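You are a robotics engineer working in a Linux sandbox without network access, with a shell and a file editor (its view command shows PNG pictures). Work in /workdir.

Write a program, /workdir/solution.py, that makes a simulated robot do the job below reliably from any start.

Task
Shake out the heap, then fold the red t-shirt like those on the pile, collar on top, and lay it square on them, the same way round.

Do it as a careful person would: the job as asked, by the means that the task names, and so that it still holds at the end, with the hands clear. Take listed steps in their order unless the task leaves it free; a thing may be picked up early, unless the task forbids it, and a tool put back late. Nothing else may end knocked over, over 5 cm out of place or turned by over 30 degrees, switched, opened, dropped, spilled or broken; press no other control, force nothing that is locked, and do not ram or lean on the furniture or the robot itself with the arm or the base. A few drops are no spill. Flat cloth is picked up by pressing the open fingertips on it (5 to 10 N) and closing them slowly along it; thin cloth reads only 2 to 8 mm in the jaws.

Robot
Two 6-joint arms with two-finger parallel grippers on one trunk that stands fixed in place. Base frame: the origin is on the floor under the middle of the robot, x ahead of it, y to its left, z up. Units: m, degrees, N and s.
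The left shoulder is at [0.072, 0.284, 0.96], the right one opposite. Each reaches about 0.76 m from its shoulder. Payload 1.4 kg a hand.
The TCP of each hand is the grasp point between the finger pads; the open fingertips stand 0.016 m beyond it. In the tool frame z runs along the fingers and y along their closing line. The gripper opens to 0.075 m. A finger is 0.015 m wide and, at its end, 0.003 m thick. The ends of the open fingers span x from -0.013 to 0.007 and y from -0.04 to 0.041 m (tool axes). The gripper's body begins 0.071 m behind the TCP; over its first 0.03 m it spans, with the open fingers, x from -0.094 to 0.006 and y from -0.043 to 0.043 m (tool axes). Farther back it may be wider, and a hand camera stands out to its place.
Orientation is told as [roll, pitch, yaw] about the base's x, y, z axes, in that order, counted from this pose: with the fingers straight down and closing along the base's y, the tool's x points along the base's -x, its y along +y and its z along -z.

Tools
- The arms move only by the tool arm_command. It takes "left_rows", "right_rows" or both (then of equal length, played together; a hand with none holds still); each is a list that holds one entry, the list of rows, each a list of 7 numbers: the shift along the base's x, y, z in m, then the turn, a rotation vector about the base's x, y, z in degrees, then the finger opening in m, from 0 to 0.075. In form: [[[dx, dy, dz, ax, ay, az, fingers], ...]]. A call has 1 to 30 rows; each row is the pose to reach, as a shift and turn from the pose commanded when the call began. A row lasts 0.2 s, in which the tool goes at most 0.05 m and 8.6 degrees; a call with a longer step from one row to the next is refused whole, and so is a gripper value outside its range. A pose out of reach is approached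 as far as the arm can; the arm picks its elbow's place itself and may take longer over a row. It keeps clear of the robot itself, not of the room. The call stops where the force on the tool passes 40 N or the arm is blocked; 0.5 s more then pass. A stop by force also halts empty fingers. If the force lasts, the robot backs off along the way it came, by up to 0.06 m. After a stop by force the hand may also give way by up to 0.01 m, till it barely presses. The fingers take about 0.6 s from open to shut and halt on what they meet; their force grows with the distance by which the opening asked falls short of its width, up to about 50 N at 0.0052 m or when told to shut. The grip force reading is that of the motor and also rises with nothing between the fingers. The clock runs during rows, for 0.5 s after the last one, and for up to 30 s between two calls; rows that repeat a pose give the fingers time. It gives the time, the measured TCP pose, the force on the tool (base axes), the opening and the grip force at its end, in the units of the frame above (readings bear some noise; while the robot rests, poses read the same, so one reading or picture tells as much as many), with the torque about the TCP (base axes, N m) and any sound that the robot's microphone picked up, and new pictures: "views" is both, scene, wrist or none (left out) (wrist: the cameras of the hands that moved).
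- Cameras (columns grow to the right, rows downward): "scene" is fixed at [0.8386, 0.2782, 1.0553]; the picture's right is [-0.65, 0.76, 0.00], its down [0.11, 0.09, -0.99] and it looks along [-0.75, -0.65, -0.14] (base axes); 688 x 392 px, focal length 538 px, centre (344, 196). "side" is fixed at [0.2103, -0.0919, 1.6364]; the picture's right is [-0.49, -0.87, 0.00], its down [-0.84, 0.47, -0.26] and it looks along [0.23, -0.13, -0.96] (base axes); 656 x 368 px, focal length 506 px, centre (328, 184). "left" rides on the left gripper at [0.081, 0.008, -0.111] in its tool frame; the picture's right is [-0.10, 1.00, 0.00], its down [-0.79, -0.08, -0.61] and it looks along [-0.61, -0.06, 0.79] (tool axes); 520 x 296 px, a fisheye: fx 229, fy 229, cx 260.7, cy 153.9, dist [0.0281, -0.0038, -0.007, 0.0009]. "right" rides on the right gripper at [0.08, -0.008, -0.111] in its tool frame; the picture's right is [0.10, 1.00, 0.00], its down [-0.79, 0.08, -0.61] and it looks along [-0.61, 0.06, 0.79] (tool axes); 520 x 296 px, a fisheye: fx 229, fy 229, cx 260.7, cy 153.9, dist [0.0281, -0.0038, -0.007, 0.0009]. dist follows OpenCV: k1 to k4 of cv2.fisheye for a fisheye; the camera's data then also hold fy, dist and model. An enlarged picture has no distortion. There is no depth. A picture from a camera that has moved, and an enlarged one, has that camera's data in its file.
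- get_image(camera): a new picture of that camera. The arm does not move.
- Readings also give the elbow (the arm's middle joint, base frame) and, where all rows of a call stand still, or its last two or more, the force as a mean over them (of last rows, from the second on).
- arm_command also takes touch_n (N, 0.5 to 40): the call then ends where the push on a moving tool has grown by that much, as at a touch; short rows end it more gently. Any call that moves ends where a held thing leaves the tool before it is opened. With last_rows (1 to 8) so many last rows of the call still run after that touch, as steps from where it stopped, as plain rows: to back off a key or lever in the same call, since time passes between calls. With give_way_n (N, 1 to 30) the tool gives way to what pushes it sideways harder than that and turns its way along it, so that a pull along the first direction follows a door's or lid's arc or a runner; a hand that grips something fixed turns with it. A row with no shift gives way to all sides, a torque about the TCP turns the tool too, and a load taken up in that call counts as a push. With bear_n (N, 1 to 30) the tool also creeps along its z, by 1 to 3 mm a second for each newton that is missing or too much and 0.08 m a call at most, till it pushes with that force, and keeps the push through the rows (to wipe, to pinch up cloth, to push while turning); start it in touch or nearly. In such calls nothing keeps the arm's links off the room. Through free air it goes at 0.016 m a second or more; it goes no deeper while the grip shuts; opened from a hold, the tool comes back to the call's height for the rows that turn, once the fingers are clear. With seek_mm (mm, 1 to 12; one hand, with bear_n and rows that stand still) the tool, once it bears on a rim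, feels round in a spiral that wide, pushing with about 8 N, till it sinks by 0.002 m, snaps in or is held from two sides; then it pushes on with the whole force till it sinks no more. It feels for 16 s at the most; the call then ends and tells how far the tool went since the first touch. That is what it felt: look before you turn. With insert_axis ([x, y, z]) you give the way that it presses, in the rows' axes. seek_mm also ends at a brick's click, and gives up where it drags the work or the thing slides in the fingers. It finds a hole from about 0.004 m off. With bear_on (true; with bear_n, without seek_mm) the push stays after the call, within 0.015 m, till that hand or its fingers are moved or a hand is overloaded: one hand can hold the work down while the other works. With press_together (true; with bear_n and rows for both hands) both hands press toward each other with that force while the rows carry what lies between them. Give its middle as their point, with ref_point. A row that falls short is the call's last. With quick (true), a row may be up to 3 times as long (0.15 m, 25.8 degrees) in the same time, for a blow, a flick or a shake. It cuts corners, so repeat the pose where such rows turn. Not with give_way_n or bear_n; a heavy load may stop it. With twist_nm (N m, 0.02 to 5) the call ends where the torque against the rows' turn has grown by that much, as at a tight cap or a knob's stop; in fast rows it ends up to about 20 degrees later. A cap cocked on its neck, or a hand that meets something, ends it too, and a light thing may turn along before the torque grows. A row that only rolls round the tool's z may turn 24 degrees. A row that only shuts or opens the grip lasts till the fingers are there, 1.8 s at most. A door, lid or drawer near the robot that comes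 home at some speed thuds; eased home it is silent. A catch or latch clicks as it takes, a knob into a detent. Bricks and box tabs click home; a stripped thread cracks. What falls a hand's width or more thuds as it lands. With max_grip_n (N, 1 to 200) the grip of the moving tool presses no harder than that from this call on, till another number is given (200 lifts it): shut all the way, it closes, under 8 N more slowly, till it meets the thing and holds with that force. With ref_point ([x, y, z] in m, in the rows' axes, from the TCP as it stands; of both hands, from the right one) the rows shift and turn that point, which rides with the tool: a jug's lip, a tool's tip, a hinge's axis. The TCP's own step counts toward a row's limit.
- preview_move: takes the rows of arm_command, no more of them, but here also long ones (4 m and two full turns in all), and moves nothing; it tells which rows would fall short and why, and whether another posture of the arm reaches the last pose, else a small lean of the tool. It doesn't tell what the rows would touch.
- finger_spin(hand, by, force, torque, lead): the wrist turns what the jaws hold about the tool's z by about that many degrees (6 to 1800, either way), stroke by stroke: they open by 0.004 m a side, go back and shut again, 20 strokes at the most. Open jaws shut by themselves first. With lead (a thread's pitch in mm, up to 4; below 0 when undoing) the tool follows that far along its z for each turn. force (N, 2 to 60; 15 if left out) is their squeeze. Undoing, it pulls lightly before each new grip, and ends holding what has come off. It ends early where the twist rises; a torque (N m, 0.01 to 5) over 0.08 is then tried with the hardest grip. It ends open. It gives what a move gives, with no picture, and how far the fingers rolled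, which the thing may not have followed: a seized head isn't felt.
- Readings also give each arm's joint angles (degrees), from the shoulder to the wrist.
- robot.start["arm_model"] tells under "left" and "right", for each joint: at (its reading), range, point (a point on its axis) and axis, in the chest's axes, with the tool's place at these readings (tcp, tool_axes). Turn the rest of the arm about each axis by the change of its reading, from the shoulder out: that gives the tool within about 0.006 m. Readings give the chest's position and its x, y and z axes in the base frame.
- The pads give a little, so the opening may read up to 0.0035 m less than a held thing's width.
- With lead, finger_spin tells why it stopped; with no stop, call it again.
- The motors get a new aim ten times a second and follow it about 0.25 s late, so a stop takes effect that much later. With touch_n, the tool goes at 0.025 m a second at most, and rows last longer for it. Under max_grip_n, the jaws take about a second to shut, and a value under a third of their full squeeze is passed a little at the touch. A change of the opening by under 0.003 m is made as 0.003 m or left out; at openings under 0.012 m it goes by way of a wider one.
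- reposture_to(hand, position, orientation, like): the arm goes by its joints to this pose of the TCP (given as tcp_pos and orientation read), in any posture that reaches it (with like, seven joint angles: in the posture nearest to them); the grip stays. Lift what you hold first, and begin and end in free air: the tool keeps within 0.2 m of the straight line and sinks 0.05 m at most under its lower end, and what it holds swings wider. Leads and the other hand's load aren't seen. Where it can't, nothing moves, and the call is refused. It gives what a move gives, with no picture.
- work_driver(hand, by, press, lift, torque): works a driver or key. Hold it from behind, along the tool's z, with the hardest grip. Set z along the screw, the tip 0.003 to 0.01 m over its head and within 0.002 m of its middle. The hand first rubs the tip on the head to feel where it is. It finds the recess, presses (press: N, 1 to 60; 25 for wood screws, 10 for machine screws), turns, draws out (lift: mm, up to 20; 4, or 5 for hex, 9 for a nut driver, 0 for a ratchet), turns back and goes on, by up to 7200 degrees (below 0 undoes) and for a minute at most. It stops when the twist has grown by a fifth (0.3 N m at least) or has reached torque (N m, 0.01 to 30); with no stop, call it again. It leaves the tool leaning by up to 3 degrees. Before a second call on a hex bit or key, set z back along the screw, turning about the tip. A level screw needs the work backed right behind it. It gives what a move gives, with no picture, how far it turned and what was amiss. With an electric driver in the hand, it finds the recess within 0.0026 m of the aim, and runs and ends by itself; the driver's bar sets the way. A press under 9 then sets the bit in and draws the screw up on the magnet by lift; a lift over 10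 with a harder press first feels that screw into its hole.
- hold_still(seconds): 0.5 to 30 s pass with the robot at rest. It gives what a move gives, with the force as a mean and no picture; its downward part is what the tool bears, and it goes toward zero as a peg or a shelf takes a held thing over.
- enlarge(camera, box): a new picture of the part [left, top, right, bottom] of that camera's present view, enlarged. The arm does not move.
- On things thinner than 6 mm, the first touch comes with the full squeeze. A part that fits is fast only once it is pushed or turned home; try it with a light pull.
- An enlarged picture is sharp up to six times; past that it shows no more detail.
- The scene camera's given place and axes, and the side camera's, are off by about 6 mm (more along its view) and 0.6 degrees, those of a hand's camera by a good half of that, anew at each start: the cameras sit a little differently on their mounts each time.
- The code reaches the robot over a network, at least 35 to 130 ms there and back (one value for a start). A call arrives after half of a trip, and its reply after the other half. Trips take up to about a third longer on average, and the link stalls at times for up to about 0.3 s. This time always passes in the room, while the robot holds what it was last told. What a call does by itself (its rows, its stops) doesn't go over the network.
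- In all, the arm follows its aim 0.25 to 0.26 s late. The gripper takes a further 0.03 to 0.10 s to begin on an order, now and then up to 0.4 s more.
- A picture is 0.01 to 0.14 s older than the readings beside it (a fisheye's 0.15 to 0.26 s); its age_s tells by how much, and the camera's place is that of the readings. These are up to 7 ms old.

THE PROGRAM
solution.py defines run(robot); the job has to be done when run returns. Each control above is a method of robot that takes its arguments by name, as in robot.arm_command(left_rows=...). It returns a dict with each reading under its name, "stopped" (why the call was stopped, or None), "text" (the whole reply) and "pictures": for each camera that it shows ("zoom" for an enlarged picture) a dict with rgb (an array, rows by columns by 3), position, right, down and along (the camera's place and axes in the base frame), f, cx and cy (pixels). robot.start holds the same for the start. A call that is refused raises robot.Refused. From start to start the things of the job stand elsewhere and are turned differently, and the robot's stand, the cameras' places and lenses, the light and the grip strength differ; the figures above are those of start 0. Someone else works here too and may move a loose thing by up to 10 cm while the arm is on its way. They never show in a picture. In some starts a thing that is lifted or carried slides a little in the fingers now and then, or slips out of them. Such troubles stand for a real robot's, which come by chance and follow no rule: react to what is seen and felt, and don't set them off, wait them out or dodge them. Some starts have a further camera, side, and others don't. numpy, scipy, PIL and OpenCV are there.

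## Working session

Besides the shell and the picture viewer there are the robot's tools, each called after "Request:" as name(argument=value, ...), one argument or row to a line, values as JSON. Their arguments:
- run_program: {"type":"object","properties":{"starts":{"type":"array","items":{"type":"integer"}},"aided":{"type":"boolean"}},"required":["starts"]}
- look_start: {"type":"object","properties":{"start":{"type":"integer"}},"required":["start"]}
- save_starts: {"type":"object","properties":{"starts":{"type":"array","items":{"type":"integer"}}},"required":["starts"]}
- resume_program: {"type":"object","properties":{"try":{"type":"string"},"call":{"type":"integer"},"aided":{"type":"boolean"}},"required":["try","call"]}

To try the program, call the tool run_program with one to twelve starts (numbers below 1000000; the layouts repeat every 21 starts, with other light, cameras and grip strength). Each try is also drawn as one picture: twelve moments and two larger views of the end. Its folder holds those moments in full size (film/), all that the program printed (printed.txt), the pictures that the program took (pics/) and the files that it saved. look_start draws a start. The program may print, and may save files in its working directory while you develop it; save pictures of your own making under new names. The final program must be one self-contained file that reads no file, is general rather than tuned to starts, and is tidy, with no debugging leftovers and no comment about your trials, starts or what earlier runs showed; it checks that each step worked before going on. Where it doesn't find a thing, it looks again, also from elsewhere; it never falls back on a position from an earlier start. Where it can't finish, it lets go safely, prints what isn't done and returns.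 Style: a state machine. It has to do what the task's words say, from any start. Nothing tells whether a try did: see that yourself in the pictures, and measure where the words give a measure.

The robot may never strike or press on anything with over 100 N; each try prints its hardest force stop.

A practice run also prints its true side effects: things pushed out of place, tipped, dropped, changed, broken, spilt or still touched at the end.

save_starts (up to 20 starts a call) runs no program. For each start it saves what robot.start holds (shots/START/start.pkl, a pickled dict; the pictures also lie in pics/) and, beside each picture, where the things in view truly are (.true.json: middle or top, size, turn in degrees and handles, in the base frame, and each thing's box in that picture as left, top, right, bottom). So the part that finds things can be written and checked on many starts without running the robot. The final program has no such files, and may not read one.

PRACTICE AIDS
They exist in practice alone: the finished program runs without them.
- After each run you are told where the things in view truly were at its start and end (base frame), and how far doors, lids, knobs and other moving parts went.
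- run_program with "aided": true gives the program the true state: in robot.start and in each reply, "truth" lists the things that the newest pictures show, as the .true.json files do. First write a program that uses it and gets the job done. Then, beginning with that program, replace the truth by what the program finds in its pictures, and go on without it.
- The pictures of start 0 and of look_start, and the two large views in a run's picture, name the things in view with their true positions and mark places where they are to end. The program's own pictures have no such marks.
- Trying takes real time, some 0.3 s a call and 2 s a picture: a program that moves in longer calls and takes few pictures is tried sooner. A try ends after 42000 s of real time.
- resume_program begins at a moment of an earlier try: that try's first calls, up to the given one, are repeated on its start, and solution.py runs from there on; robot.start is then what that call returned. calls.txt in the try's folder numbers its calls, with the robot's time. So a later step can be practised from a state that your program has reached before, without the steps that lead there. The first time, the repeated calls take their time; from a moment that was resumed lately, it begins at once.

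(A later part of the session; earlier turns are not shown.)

View /workdir/view/a.jpg

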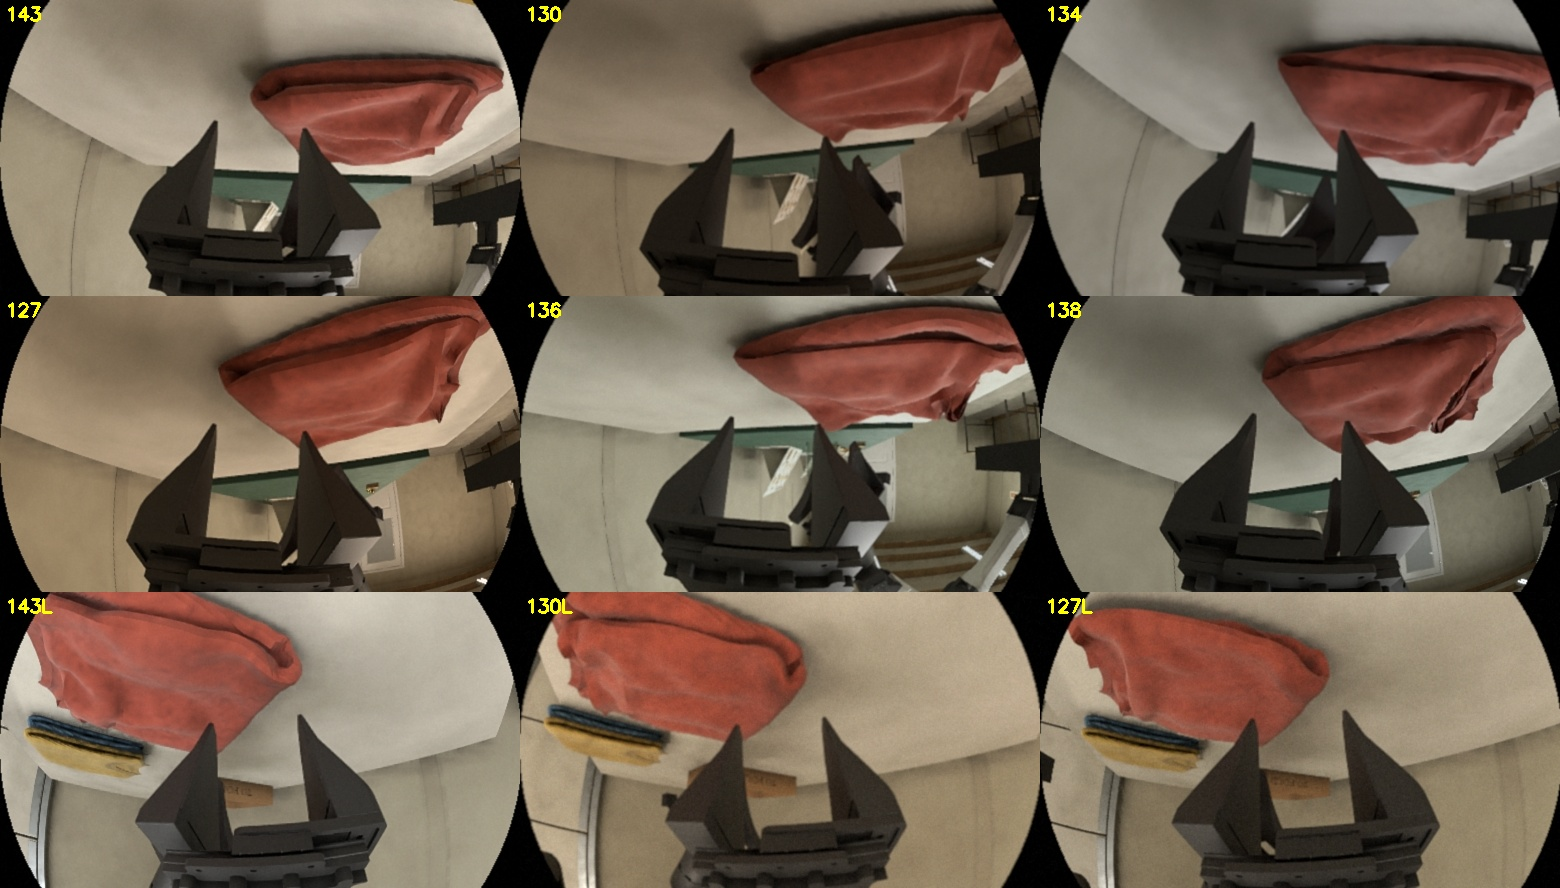

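```bash
cd /workdir; ls; wc -l src/p*.py
```

```text
build.py
calib_an.py
coll.py
ed.py
exp
fake.py
hand_masks.pkl
layouts.py
log.txt
mont.py
pics
res.py
runs
seq.py
shots
show.py
smoke.py
solution.py
src
st.py
start0
tools_tmp
top.py
tops.py
view
vs2.py
vsearch.py
   185 src/p1_geom.py
   141 src/p2_arms.py
   270 src/p3_cam.py
   114 src/p4_things.py
   187 src/p5_shirt.py
   308 src/p6_moves.py
   185 src/p7_slide.py
   377 src/p8_job.py
  1767 src/prog.py
  3534 total
```

```bash
cd /workdir; cat src/p1_geom.py src/p2_arms.py
```

```text
"""Shake out a red t-shirt, fold it like those on the pile and lay it on them."""
from collections import Counter

import cv2
import numpy as np
from scipy.ndimage import map_coordinates
from scipy.optimize import least_squares
from scipy.spatial.transform import Rotation

HANDS = ('left', 'right')
TABLE_Z, TABLE_THICKNESS = 0.74, 0.03
UP = np.array([0., 0., 1.])


class Trouble(Exception):
    """A step did not work; the message says how."""


# ---------------------------------------------------------------- geometry

def rx(a):
    c, s = np.cos(np.radians(a)), np.sin(np.radians(a))
    return np.array([[1, 0, 0], [0, c, -s], [0, s, c]])


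def ry(a):
    c, s = np.cos(np.radians(a)), np.sin(np.radians(a))
    return np.array([[c, 0, s], [0, 1, 0], [-s, 0, c]])


def rz(a):
    c, s = np.cos(np.radians(a)), np.sin(np.radians(a))
    return np.array([[c, -s, 0], [s, c, 0], [0, 0, 1]])


def to_rotvec(R):
    return Rotation.from_matrix(R).as_rotvec(degrees=True)


def from_rotvec(v):
    return Rotation.from_rotvec(v, degrees=True).as_matrix()


def heading(v):
    return np.degrees(np.arctan2(v[..., 1], v[..., 0]))


def wrap(a, period=360):
    return (a + period / 2) % period - period / 2


def unit(v):
    return v / np.linalg.norm(v, axis=-1, keepdims=True)


def turned(vectors, angles):
    c, s = np.cos(np.radians(angles)), np.sin(np.radians(angles))
    return np.stack([c * vectors[..., 0] - s * vectors[..., 1], s * vectors[..., 0] + c * vectors[..., 1]], -1)


def towards(angle):
    return turned(np.array([1., 0.]), angle)


def at_height(xy, z):
    xy = np.asarray(xy, float)[..., :2]
    return np.concatenate([xy, np.full(xy.shape[:-1] + (1,), z)], -1)


class Frame:
    """A place and heading on the table: u runs along the heading, v to its left."""

    def __init__(self, x, y, angle):
        self.origin, self.angle = np.array([x, y], float), float(angle)
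        self.axes, self.place = rz(angle)[:2, :2], np.array([x, y, angle], float)

    def world(self, uv):
        return self.origin + np.asarray(uv, float) @ self.axes.T

    def local(self, xy):
        return (np.asarray(xy, float)[..., :2] - self.origin) @ self.axes

    def moved(self, uv, turn=0.):
        return Frame(*self.world(uv), self.angle + turn)


# -------------------------------------------------------------- kinematics

DOWN = np.diag([-1., 1., -1.])
SIDE = {'left': 1., 'right': -1.}
BASE = {'left': np.array([0.06, 0.3, 0.96]), 'right': np.array([0.06, -0.3, 0.96])}
UPPER_ARM, FOREARM, FOREARM_RISE, WRIST_LINK = 0.264, 0.245, 0.06, 0.074
WRIST_TO_TCP = np.array([0.044, 0., 0.1663])
TCP_TO_CAMERA = np.array([0.081, 0., -0.111])
TRUNK_FRONT, TRUNK_TOP = 0.165, 0.93
FINGERTIP = 0.016
JOINT_LOW = np.array([-148., -88., 30., -88., 2., -118.])  # a straighter elbow misreads forces
JOINT_HIGH = np.array([173., 118., 175., 88., 178., 118.])


def tool(yaw=0., lean=0., roll=0.):
    """Fingers down, leaned towards the heading `yaw`, closing across it unless rolled."""
    return rz(yaw) @ ry(-lean) @ rz(roll) @ DOWN


def forward(hand, q):
    s = -SIDE[hand]
    R = rz(s * q[0])
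    p = BASE[hand] + R @ [0.02, 0, 0]
    R = R @ ry(q[1])
    p = p + R @ [0, 0, UPPER_ARM]
    R = R @ ry(q[2] - 90)
    p = p + R @ [FOREARM, 0, FOREARM_RISE]
    R = R @ ry(q[3] - 90)
    p = p + R @ [0, 0, -WRIST_LINK]
    R = R @ rx(-s * (q[4] - 90)) @ rz(-s * q[5]) @ DOWN
    return p + R @ WRIST_TO_TCP, R


def inverse(hand, p, R):
    s = -SIDE[hand]
    w = p - R @ WRIST_TO_TCP - BASE[hand]
    azimuth = heading(w)
    M = rz(-azimuth) @ R @ DOWN
    pitch = np.arctan2(M[0, 2], M[2, 2])
    swing = np.degrees(np.arcsin(np.clip(-M[1, 2], -1, 1)))
    roll = np.degrees(np.arctan2(M[1, 0], M[1, 1]))
    x = np.hypot(w[0], w[1]) - 0.02 + WRIST_LINK * np.sin(pitch)
    z = w[2] + WRIST_LINK * np.cos(pitch)
    fore = np.hypot(FOREARM, FOREARM_RISE)
    c = (x * x + z * z - UPPER_ARM ** 2 - fore ** 2) / (2 * UPPER_ARM * fore)
    if abs(c) > 1:
        return None
    bend = np.arccos(c)
    q2 = np.degrees(np.arctan2(x, z) - np.arctan2(fore * np.sin(bend), UPPER_ARM + fore * c))
    q3 = np.degrees(bend + np.arctan2(FOREARM_RISE, FOREARM))
    return np.array([s * azimuth, q2, q3, np.degrees(pitch) - q2 - q3 + 180, 90 - s * swing, -s * roll])


def misplacement(hand, joints, errors):
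    """How the hand is truly turned (a rotation vector) and shifted if its joints are off their readings by these errors."""
    (p, R), (true_p, true_R) = forward(hand, joints), forward(hand, joints + errors)
    return to_rotvec(true_R @ R.T), true_p - p


def slack(hand, p, R):
    """Degrees left to the nearest joint limit; negative when the pose is out of reach."""
    q = inverse(hand, np.asarray(p, float), R)
    return -99. if q is None else min((q - JOINT_LOW).min(), (JOINT_HIGH - q).min())


def within_reach(hand, p, R, most=0.06):
    """The pose itself or, if it lies just beyond the arm's reach, the nearest one towards the shoulder."""
    inward = unit(BASE[hand] - p + R @ WRIST_TO_TCP)
    for distance in np.arange(0, most, 0.002):
        if inverse(hand, p + (distance - 0.003) * inward, R) is not None and slack(hand, p + distance * inward, R) > 0.5:
            return p + distance * inward, R
    return p, R


def trunk_gap(p, R):
    """How far the hand's camera and wrist stay in front of the trunk."""
    return min((p + R @ TCP_TO_CAMERA)[0] - 0.02, (p - R @ WRIST_TO_TCP)[0] - 0.037) - TRUNK_FRONT


def arms_gap(poses):
    """Roughly the clearance between the two arms in these poses."""
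    def points(hand, p, R):
        q = inverse(hand, p, R)
        turn = rz(-SIDE[hand] * q[0])
        shoulder = BASE[hand] + turn @ [0.02, 0, 0]
        elbow, forearm = shoulder + turn @ ry(q[1]) @ [0, 0, UPPER_ARM], turn @ ry(q[1] + q[2] - 90)
        bend, wrist = elbow + forearm @ [FOREARM, 0, FOREARM_RISE], p - R @ WRIST_TO_TCP
        links = ((shoulder, elbow), (elbow + forearm @ [0.05, 0, FOREARM_RISE], bend), (bend, wrist), (wrist, p),
                 (p - 0.11 * R[:, 2], p + R @ TCP_TO_CAMERA))
        return np.vstack([np.linspace(*link, 9) for link in links])

    left, right = (points(h, *poses[h]) for h in HANDS)
    radii = np.repeat([0.06, 0.047, 0.061, 0.02, 0.012], 9)
    return (np.linalg.norm(left[:, None] - right, axis=-1) - radii - radii[:, None]).min()


def read_pose(reply, hand):
    turn = Rotation.from_euler('xyz', reply[hand + '_orientation'], degrees=True)
    return np.array(reply[hand + '_tcp_pos']), turn.as_matrix() @ DOWN


def leaning(hand, p, yaw=0., lean=0., roll=0.):
    """The pose at p, within reach, whose lean and roll are nearest to the wished ones."""
    p = np.array(p, float)
    rolls = np.linspace(roll, 0, 1 + int(abs(roll) / 8))
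    for _, t, r in sorted((abs(t - lean) + abs(r - roll) / 2, t, r) for t in range(-30, 111, 2) for r in rolls):
        R = tool(yaw, t, r)
        if slack(hand, p, R) > 4 and (p[2] > TRUNK_TOP or trunk_gap(p, R) > 0):
            return p, R
    raise Trouble(f'the {hand} hand cannot reach {np.round(p, 2)}')


# ------------------------------------------------------------------ motion

class Arms:
    """Keeps the commanded poses and sends rows to the robot."""

    def __init__(self, robot, joint_errors):
        self.robot, self.reply, self.joint_errors = robot, robot.start, joint_errors
        self.aim = {h: read_pose(self.reply, h) for h in HANDS}
        self.opening = {h: self.width(h) if self.width(h) > 0.015 else 0. for h in HANDS}
        self.in_step, self.deeper, self.least_gap = True, {h: 0. for h in HANDS}, -0.005

    def width(self, hand):
        return min(self.reply[hand + '_gripper_width'], 0.075)

    def holds(self, hand, thickness=0.):
        return self.opening[hand] == 0 and self.width(hand) > max(thickness, 0.0008)

    def lag(self, hand):
        """How far the hand has stayed off its commanded place."""
        return read_pose(self.reply, hand)[0] - self.aim[hand][0]

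    def command_for(self, hand, p, R):
        """The pose to command for the hand to come to this one in spite of its joints' errors."""
        p, R = within_reach(hand, np.array(p, float), R, 0.15)
        joints = inverse(hand, p, R)
        if joints is not None:
            error = misplacement(hand, joints, self.joint_errors[hand])[1] * [1, 1, 0.5]
            p = p - np.minimum(error, [max(trunk_gap(p, R), 0), np.inf, np.inf])
        return p, R

    def path(self, *hands):
        return Path(self, hands or HANDS)

    def play(self, rows, views=None, **options):
        count = len(next(iter(rows.values())))
        for first in range(0, count, 30):
            part = {h: r[first:first + 30] for h, r in rows.items()}
            arguments = {h + '_rows': [[[*map(float, p - self.aim[h][0]), *map(float, to_rotvec(R @ self.aim[h][1].T)),
                                         float(opening)] for p, R, opening in r]] for h, r in part.items()}
            if views and first + 30 >= count:
                arguments['views'] = views
            try:
                self.reply = self.robot.arm_command(**arguments, **options)
            except self.robot.Refused as refusal:
                raise Trouble(f'a move was refused: {refusal}')
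            short = next((line for line in self.reply['text'].splitlines() if 'out of reach' in line), None)
            cut = self.reply['stopped'] or short
            for h, r in part.items():
                self.aim[h] = read_pose(self.reply, h) if cut else r[-1][:2]
                self.opening[h] = r[-1][2] if not cut else self.width(h) if self.width(h) > 0.015 else 0.
            if cut:
                self.in_step &= not short
                self.least_gap += 0.025 * ('other arm' in cut)
                raise Trouble(cut)
        return self.reply

    def get_in_step(self):
        """After a move fell short, the commanded poses are known only roughly: set them anew."""
        if not self.in_step:
            for hand, (p, R) in self.aim.items():
                angles = Rotation.from_matrix(R @ DOWN).as_euler('xyz', degrees=True)
                try:
                    self.reply = self.robot.reposture_to(hand=hand, position=p.tolist(), orientation=angles.tolist(),
                                                         like=self.reply[hand + '_joint angles'])
                except self.robot.Refused:
                    self.aim[hand] = read_pose(self.reply, hand)
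            self.in_step = True


class Path:
    """Rows for one or both hands, put together stretch by stretch."""

    def __init__(self, arms, hands):
        self.arms, self.rows = arms, {h: [] for h in hands}
        self.at, self.opening = dict(arms.aim), dict(arms.opening)

    @staticmethod
    def _between(hand, start, goal, count, by_joints):
        """Poses along the straight line or, if so wished or that leaves the reach, along the joints' way."""
        steps = np.arange(1, count + 1) / count
        turn = to_rotvec(goal[1] @ start[1].T)
        line = [within_reach(hand, start[0] + (goal[0] - start[0]) * s, from_rotvec(turn * s) @ start[1]) for s in steps]
        a, b = inverse(hand, *start), inverse(hand, *goal)
        if a is None or b is None or not by_joints and all(slack(hand, *pose) > 0.4 for pose in line):
            return line
        return [forward(hand, a + (b - a) * s) for s in steps]

    def _move(self, goals, step=0.047, turn=8.3, rows=1, by_joints=False, opening=None):
        """Move the given hands together, in as few rows as the step and turn per row allow."""
        goals = {h: within_reach(h, *goal, 0.15) for h, goal in goals.items()}
        while True:
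            poses = {h: self._between(h, self.at[h], g, rows, by_joints) for h, g in goals.items()}
            need = max([max(np.linalg.norm(b[0] - a[0]) / step, np.linalg.norm(to_rotvec(b[1] @ a[1].T)) / turn)
                        for h in poses for a, b in zip([self.at[h]] + poses[h], poses[h])], default=0)
            if need <= 1 or rows > 90:
                break
            rows = max(rows + 1, int(rows * need))
        for h in self.rows:
            begin = self.opening[h]
            if h in goals:
                self.at[h] = goals[h]
                self.opening[h] = begin if opening is None else opening
            widths = np.linspace(begin, self.opening[h], rows + 1)[1:]
            self.rows[h] += [(*pose, w) for pose, w in zip(poses.get(h, [self.at[h]] * rows), widths)]
        return self

    def to(self, goals, **how):
        return self._move({h: self.arms.command_for(h, *goal) for h, goal in goals.items()}, **how)

    def each_by(self, shifts, **how):
        return self._move({h: (self.at[h][0] + shift, self.at[h][1]) for h, shift in shifts.items()}, **how)

    def by(self, shift, hands=None, **how):
        return self.each_by({h: shift for h in hands or self.rows}, **how)

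    def wait(self, rows=1):
        return self._move({}, rows=rows)

    def fingers(self, opening, hands=None):
        """Set the opening for the rows that follow."""
        self.opening.update({h: opening for h in hands or self.rows})
        return self

    def run(self, **options):
        rows, self.rows = self.rows, {h: [] for h in self.rows}
        reply = self.arms.play(rows, **options)
        self.at, self.opening = dict(self.arms.aim), dict(self.arms.opening)
        return reply
```

```bash
cd /workdir; cat src/p6_moves.py
```

```text
# ---------------------------------------------------------- handling cloth

ASIDE = {h: forward(h, [-10, 0, 55, 82, 90, 0]) for h in HANDS}
PINCH_Z = TABLE_Z + 0.002


def other(hand):
    return HANDS[1 - HANDS.index(hand)]


def viewpoint(point):
    """The right hand's pose for looking down on this point, past the fingers."""
    outward = np.asarray(point) - BASE['right'][:2]
    past = np.interp(np.linalg.norm(outward), [0.235, 0.32, 0.55], [0, 20, 20])
    return forward('right', [min(heading(outward) + past, 62), 7, 37, 75, 105, -108])


def fingertips_at(hand, point, yaw=0., free=20., lean=0., room=4.):
    """A pose with the fingertips at the point, closing across `yaw` give or take `free`, and fairly upright."""
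    options = [(abs(t - lean) + 30 * (d / max(free, 1)) ** 2, yaw + d, t)
               for d in np.arange(-free, free + 1, 5.) for t in range(-30, 47, 2)]
    for _, y, t in sorted(options):
        R = tool(y, t)
        p = np.asarray(point, float) - FINGERTIP * R[:, 2]
        if trunk_gap(p, R) > 0 and slack(hand, p, R) > room and slack(hand, p + 0.05 * UP, R) > 1:
            return p, R
    raise Trouble(f'the {hand} hand cannot reach {np.round(point, 2)}')


def nearest_to(hand, point, yaw, free, lean=0.):
    """The same, but a point that is too far away is drawn in towards the shoulder."""
    inward = unit(at_height(BASE[hand] - point, 0))
    for distance in np.arange(0.004, 0.15, 0.008):
        try:
            fingertips_at(hand, point + (distance - 0.008) * inward, yaw, free, lean, room=2)
            return fingertips_at(hand, point + max(distance - 0.004, 0) * inward, yaw, free, lean, room=5)
        except Trouble:
            continue
    raise Trouble(f'the {hand} hand cannot reach {np.round(point, 2)}')


def crosswise(hand, point, axis, tilt=0.):
    """A pose with the fingertips at the point that closes along `axis`.

    The fingers point towards the other hand, to keep the wrists apart, and forward by about `tilt`.
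    """
    options = [(abs(t - tilt) + 0.7 * abs(inward - 35), t, inward) for t in range(-30, 91, 3) for inward in range(0, 66, 5)]
    for _, t, inward in sorted(options):
        R = rz(axis) @ ry(-t) @ tool(-90 * SIDE[hand], inward)
        p = np.asarray(point, float) - FINGERTIP * R[:, 2]
        if slack(hand, p, R) > 4:
            return p, R
    raise Trouble(f'the {hand} hand cannot reach {np.round(point, 2)}')


def raised(poses, height):
    return {h: (p + height * UP, R) for h, (p, R) in poses.items()}


def shifted(poses, offsets):
    return {h: (p + at_height(offsets[h], 0), R) for h, (p, R) in poses.items()}


def press_and_close(path, poses, opening, lift):
    """Press the open fingertips on the cloth, close them along it and raise it a little.

    The arm is soft, the more so the farther it reaches: how far it stays above its command tells how hard it presses.
    """
    arms, hands = path.arms, list(poses)

    def by_reach(hand, values):
        return np.interp(np.linalg.norm((poses[hand][0] - BASE[hand])[:2]), [0.3, 0.5, 0.62], values)

    path.fingers(opening, hands).to(raised(poses, 0.05), by_joints=True).to(raised(poses, 0.012), step=0.02)
    path.to({h: (p - by_reach(h, [0.006, 0.011, 0.016]) * UP, R) for h, (p, R) in poses.items()}, rows=3).by(-0.0005 * UP, hands)
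    try:
        path.run()
        missing = {h: by_reach(h, [0.008, 0.017, 0.026]) + arms.deeper[h] - arms.lag(h)[2] for h in hands}
        path.each_by({h: -np.clip(missing[h], -0.006, 0.014) * UP for h in hands})
        path.by(0.002 * UP, hands, opening=0.014, rows=3).by(0.001 * UP, hands, opening=0.).by(0.003 * UP, hands, rows=3)
        path.to(raised(poses, lift), step=0.02).run()
    except Trouble as trouble:
        for h in hands:
            arms.deeper[h] -= 0.003 * (h in str(trouble) and 'force' in str(trouble))
        raise


def pinch(path, cloth, poses, opening=0.035, lift=0.015, thickness=0.):
    """Hover, look and pinch; a hand that catches too little tries again wider and farther into the cloth.

    Returns how far off its pose each hand saw the cloth.
    """
    arms, tips = path.arms, {h: p + FINGERTIP * R[:, 2] for h, (p, R) in poses.items()}
    reply = path.fingers(opening, list(poses)).to(raised(poses, 0.05), by_joints=True).wait(2).run(views='wrist')
    offsets = {h: np.maximum(cloth.offset(reply, h, tips[h]), [-trunk_gap(*poses[h]), -np.inf]) for h in poses}
    for wider, least in ((0., thickness), (0.01, thickness), (0.02, 0.)):
        moved = shifted(poses, {h: offsets[h] + 0.6 * wider * cloth.inward(tips[h]) for h in poses})
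        press_and_close(path, moved, opening + wider, lift)
        poses = {h: pose for h, pose in poses.items() if not arms.holds(h, least)}
        if not poses:
            return offsets
        for h in poses:
            arms.deeper[h] = min(arms.deeper[h] + 0.0015 * (not arms.holds(h)), 0.004)
        let_go(path, list(poses), opening)
    raise Trouble(f"the {' and the '.join(poses)} hand caught no cloth")


def let_go(path, hands=HANDS, opening=0.03):
    return path.by(0.001 * UP, hands, opening=opening).by(0.002 * UP, hands, rows=2)


def draw_back(path, hands=HANDS):
    return path.each_by({h: 0.02 * UP - 0.05 * path.at[h][1][:, 2] for h in hands}, step=0.03)


class Spread:
    """The shirt, held by two pinches. Each hand keeps its turn against the line between them, so that nothing twists."""

    def __init__(self, arms):
        left, right = (arms.aim[h][0] for h in HANDS)
        self.arms, self.half_span, self.taken_at = arms, max(np.linalg.norm(left - right) / 2, 0.125), (left + right) / 2
        self.rolls = {h: wrap(heading(arms.aim[h][1][:, 1]) - heading(left - right)) for h in HANDS}

    def at(self, x, z, lean, y=0.):
        return {h: leaning(h, [x, y + SIDE[h] * self.half_span, z], 0, lean, np.clip(self.rolls[h], -100, 100)) for h in HANDS}

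    def lift(self):
        self.arms.path().to(self.at(0.43, 1.04, 45, self.taken_at[1] / 2)).to(self.at(0.45, 1.27, 75)).run()

    def stretch(self, most):
        """Part the hands until the cloth holds them back."""
        while self.half_span < most:
            self.half_span = min(self.half_span + 0.02, most)
            self.arms.path().to(self.at(0.45, 1.27, 75)).run()
            held_back = (self.arms.lag('right') - self.arms.lag('left'))[1] / 2
            if held_back > 0.009:
                self.half_span -= held_back
                break

    def shake(self):
        path = self.arms.path()
        for x, z in 3 * [(0.53, 1.21), (0.42, 1.3)]:
            path.to(self.at(x, z, 75), step=0.1495, turn=25).wait(1)
        path.to(self.at(0.45, 1.27, 75)).run(quick=True)

    def put_down(self, path):
        draw_back(let_go(path)).run()

    def lay_away(self, hem_x):
        """Let the lower edge down on the table and lay the rest out beyond it."""
        y, far_x = max(self.half_span - 0.235, 0), max(hem_x + 0.3, 0.66)
        near_x = max(far_x - 0.39, 0.3)
        path = self.arms.path().to(self.at(near_x, 1.17, 60, y)).wait(2).to(self.at(near_x, 1.09, 50, y))
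        self.put_down(path.to(self.at(far_x, TABLE_Z + 0.04, 40, y), step=0.04))

    def fling(self, hem_x):
        """Swing the hanging shirt out over the table, draw it down flat towards the robot and let go."""
        path = self.arms.path()
        path.to(self.at(0.33, 1.22, 70)).run()
        for x, z, lean in ((0.42, 1.22, 70), (0.55, 1.21, 78), (0.66, 1.17, 82), (0.67, 1.15, 82), (0.67, 1.04, 74),
                           (0.63, 0.91, 54), (0.57, 0.83, 36)):
            path.to(self.at(x, z, lean), step=0.149, turn=25)
        path.run(quick=True)
        self.draw_to(hem_x)

    def draw_to(self, hem_x):
        self.put_down(self.arms.path().to(self.at(hem_x + 0.015, TABLE_Z + 0.028, 4), step=0.035))


class Side:
    """A side of the spread shirt: the hand next to it takes the sleeve, and the other hand helps at the corner of the hem."""

    def __init__(self, arms, cloth, shirt, hand):
        helper, sign = other(hand), SIDE[hand]
        self.path, self.cloth, self.shirt, self.hand, self.helper, self.sign = arms.path(), cloth, shirt, hand, helper, sign
        self.holds = {hand: cloth.sleeve_hold(shirt, sign), helper: cloth.hem_corner(shirt, sign) + [0.022, -0.012]}
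        excess = cloth.extent(shirt, -sign, ARMPIT, LENGTH) - FOLD_LINE
        evening_out = np.clip(excess, -0.01, 0.01) if excess < 0.04 else 0.
        taken_up = np.interp(self.holds[hand][1], [0.175, 0.195], [0.042, 0.031])
        self.pivots = {hand: FOLD_LINE - evening_out + taken_up / 2, helper: FOLD_LINE + 0.011}
        self.offsets = {h: np.zeros(2) for h in HANDS}
        corner = at_height(shirt.world(self.holds[helper] * [1, sign]), PINCH_Z)
        self.upright = fingertips_at(helper, corner, shirt.angle, 20, room=8)[1]
        self.waiting = {hand: leaning(hand, [0.5, sign * 0.36, 0.92], 0, 15)}

    def pose(self, hand, point, angle):
        """The fingertips at the point, once the side has turned by this angle; the helper leans over with the cloth."""
        if hand == self.hand:
            return nearest_to(hand, point, self.shirt.angle - self.sign * min(angle / 6, 15), 15)
        axis = self.sign * at_height(towards(self.shirt.angle), 0)
        R = from_rotvec(np.interp(angle, [0, 60, 180], [0, 42, 50]) * axis) @ self.upright
        return point - FINGERTIP * R[:, 2], R

    def at(self, hands, angle, above=0., beyond=0.):
        """Poses on the arc over the fold line."""
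        def pose(hand):
            (u, v), c, s = self.holds[hand], np.cos(np.radians(angle)), np.sin(np.radians(angle))
            radius = max(v - self.pivots[hand], (v - 0.05) / 2)
            point = self.shirt.world([u, self.sign * (v - radius * (1 - c) - beyond)]) + self.offsets[hand]
            return self.pose(hand, at_height(point, PINCH_Z + above + 0.7 * radius * s), angle)

        return {h: pose(h) for h in hands}

    def take(self):
        """The helper goes first: leaning over, it makes room for the other hand."""
        self.path.fingers(0.035).to({**self.waiting, **self.at([self.helper], 0, 0.12)}, by_joints=True)
        self.offsets.update(pinch(self.path, self.cloth, self.at([self.helper], 0), lift=0.012))
        self.path.to(self.at([self.helper], 60, 0.01))
        self.offsets.update(pinch(self.path, self.cloth, self.at([self.hand], 0), lift=0.012))
        return self.path.to(self.at(HANDS, 55, 0.01), step=0.035).to(self.at(HANDS, 90, 0.01), step=0.035)

    def fold(self):
        path = self.take().to(self.at(HANDS, 130, 0.01), step=0.035).to(self.at(HANDS, 165, 0.01), step=0.035)
        let_go(path.to(self.at(HANDS, 180, 0.014, -0.003)), opening=0.025).to(self.at(HANDS, 180, 0.024, 0.013))
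        path.to({**self.at([self.hand], 180, 0.084, 0.013), **self.at([self.helper], 180, 0.06, 0.08)}, step=0.03)
        path.to({**self.waiting, **self.at([self.helper], 180, 0.12, 0.15)}, by_joints=True).run()

    def turn_over(self, hem_x):
        """Lift the shirt by this side, carry it outward and lay it down on its other face, like a page."""
        def at(corner, sleeve):
            corner = np.array([hem_x + 0.03, self.sign * corner[0], TABLE_Z + corner[1]])
            sleeve = np.array([min(0.595, corner[0] + apart - 0.04), self.sign * sleeve[0], TABLE_Z + sleeve[1]])
            return {self.helper: self.pose(self.helper, corner, 180), self.hand: leaning(self.hand, sleeve, self.sign * -15, 20)}

        apart = self.holds[self.hand][0] - self.holds[self.helper][0]
        path = self.take().to(at((0.11, 0.2), (0.17, 0.27))).to(at((0.19, 0.33), (0.29, 0.42))).wait(2)
        for corner, sleeve in (((0.12, 0.3), (0.23, 0.36)), ((0., 0.19), (0.1, 0.22)), ((-0.14, 0.025), (-0.04, 0.043))):
            path.to(at(corner, sleeve), step=0.04)
        draw_back(let_go(path)).to(at((-0.22, 0.14), (0.1, 0.2))).run()


def tuck_in(arms, cloth, strip, hand, bulge):
    """Lay what still sticks out beside a folded side inward."""
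    def at(v, above=0.):
        return {hand: nearest_to(hand, at_height(strip.world([bulge[0], SIDE[hand] * v]), PINCH_Z + above), strip.angle, 15)}

    path = arms.path(hand)
    offsets = pinch(path, cloth, at(bulge[1] - 0.014), lift=0.012)
    path.to(shifted(at(FOLD_LINE - 0.005, 0.035), offsets)).to(shifted(at(0.058, 0.025), offsets))
    draw_back(let_go(path, [hand]), [hand]).run()


def across(frame, u, z, half, tilt=0., toe=0.):
    """Poses for both hands on the two sides of a strip, closing along it or, by the angle `toe`, towards its corners."""
    return {h: crosswise(h, at_height(frame.world([u, SIDE[h] * half]), z), frame.angle + SIDE[h] * toe, tilt) for h in HANDS}


def fold_hem_to_collar(arms, cloth, strip, table_edge):
    """Draw the strip nearer by its hem, then turn the hem over to the collar."""
    start = max(0.013, table_edge + 0.025 - strip.origin[0])
    end, (middle, half) = 0.375 - start, cloth.span(strip, start - 0.005, start + 0.03)
    hem = strip.moved([0, middle])
    path = arms.path().fingers(0.045).to(across(hem, start, PINCH_Z + 0.08, half + 0.04), by_joints=True)
    offsets = pinch(path, cloth, across(hem, start, PINCH_Z, half), 0.045, thickness=0.0015)
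    strip = strip.moved([min(0.225 - strip.origin[0], 0), 0])

    def at(u, z, tilt=0.):
        return shifted(across(strip, u, z, half, tilt), offsets)

    path.to(at(start, 0.765), step=0.03)
    for share, z, tilt in ((0.08, 0.83, 0), (0.25, 0.89, -10), (0.5, 0.915, -20), (0.78, 0.87, -30), (0.93, 0.81, -30), (1, 0.78, -30)):
        path.to(at(start + share * (end - start), z, tilt), step=0.04)
    let_go(path).to(at(end + 0.025, 0.795, -30)).by(0.06 * UP)
    path.each_by({h: np.array([-0.08, SIDE[h] * 0.08, 0.03]) for h in HANDS}).run()


def swing_round(arms, cloth, parcel, near_x):
    """Pinch the right end of the fold and lead it round, so that the folded shirt trails half round with its fold taut."""
    def at(point, turn, z):
        azimuth = heading(point - BASE['right'][:2])
        for lean in range(0, 50, 2):
            R = tool(azimuth, lean, parcel.angle - 60 + turn - azimuth)
            p = at_height(point, z) - FINGERTIP * R[:, 2]
            if slack('right', p, R) > 4:
                break
        return {'right': (p, R)}

    hold, radius = parcel.world([0.017, 0.02] - parcel.half), 0.17
    path = arms.path('right')
    pinch(path, cloth, at(hold, 0, PINCH_Z + 0.006), opening=0.05, lift=0.012)
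    pivot = np.array([near_x, -0.13]) - radius * towards(220)
    for turn in np.linspace(0, 190, 13):
        path.to(at(pivot + radius * towards(220 + turn), min(turn, 180) - parcel.angle, TABLE_Z + 0.02), step=0.025)
    draw_back(let_go(path.wait(1), ['right']), ['right']).run()


def lay_on_pile(arms, cloth, parcel, pile):
    """Lift the folded shirt by its fold and lay it on the pile, the collar first and facing up."""
    (fold, half), length = cloth.fold_edge(parcel), 2 * parcel.half[0] + 0.009
    path = arms.path().fingers(0.055).to(across(fold, -0.016, TABLE_Z + 0.09, half + 0.036, -6, 30), by_joints=True)
    offsets = pinch(path, cloth, across(fold, -0.016, PINCH_Z + 0.006, half, -6, 30), 0.055, lift=0.02, thickness=0.004)

    def at(frame, u, z, tilt, toe=0., outward=0.006):
        return shifted(across(frame, u, z, half + outward, tilt, toe), offsets)

    for u, height, toe in ((-0.04, 0.13, 20), (-0.1, 0.23, 5), (-0.08, 0.28, 0)):
        path.to(at(fold, u, TABLE_Z + height, 10, toe), step=0.04)
    collar = pile.moved([length / 2, 0])
    path.to(at(collar, 0.03, PILE_TOP + length + 0.025, 25), step=0.04).wait(1)
    path.to(at(collar, 0.025, PILE_TOP + length - 0.01, 25), step=0.02).wait(2)
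    for angle in (20, 40, 60, 78, 90):
        c, s = abs(np.cos(np.radians(angle))), np.sin(np.radians(angle))
        u, z = 0.025 - (length + 0.008) * s ** 1.35, PILE_TOP + 0.013 + (length - 0.023) * c ** 1.35
        path.to(at(collar, u, z, 25 + angle / 3), step=0.03)
    let_go(path.wait(2), opening=0.03).to(at(collar, -length - 0.01, PILE_TOP + 0.036, 55, outward=0.022), step=0.02)
    path.to(at(collar, -length - 0.01, PILE_TOP + 0.11, 40, outward=0.03)).by([0, 0.12, 0.04], ['left']).run()
```

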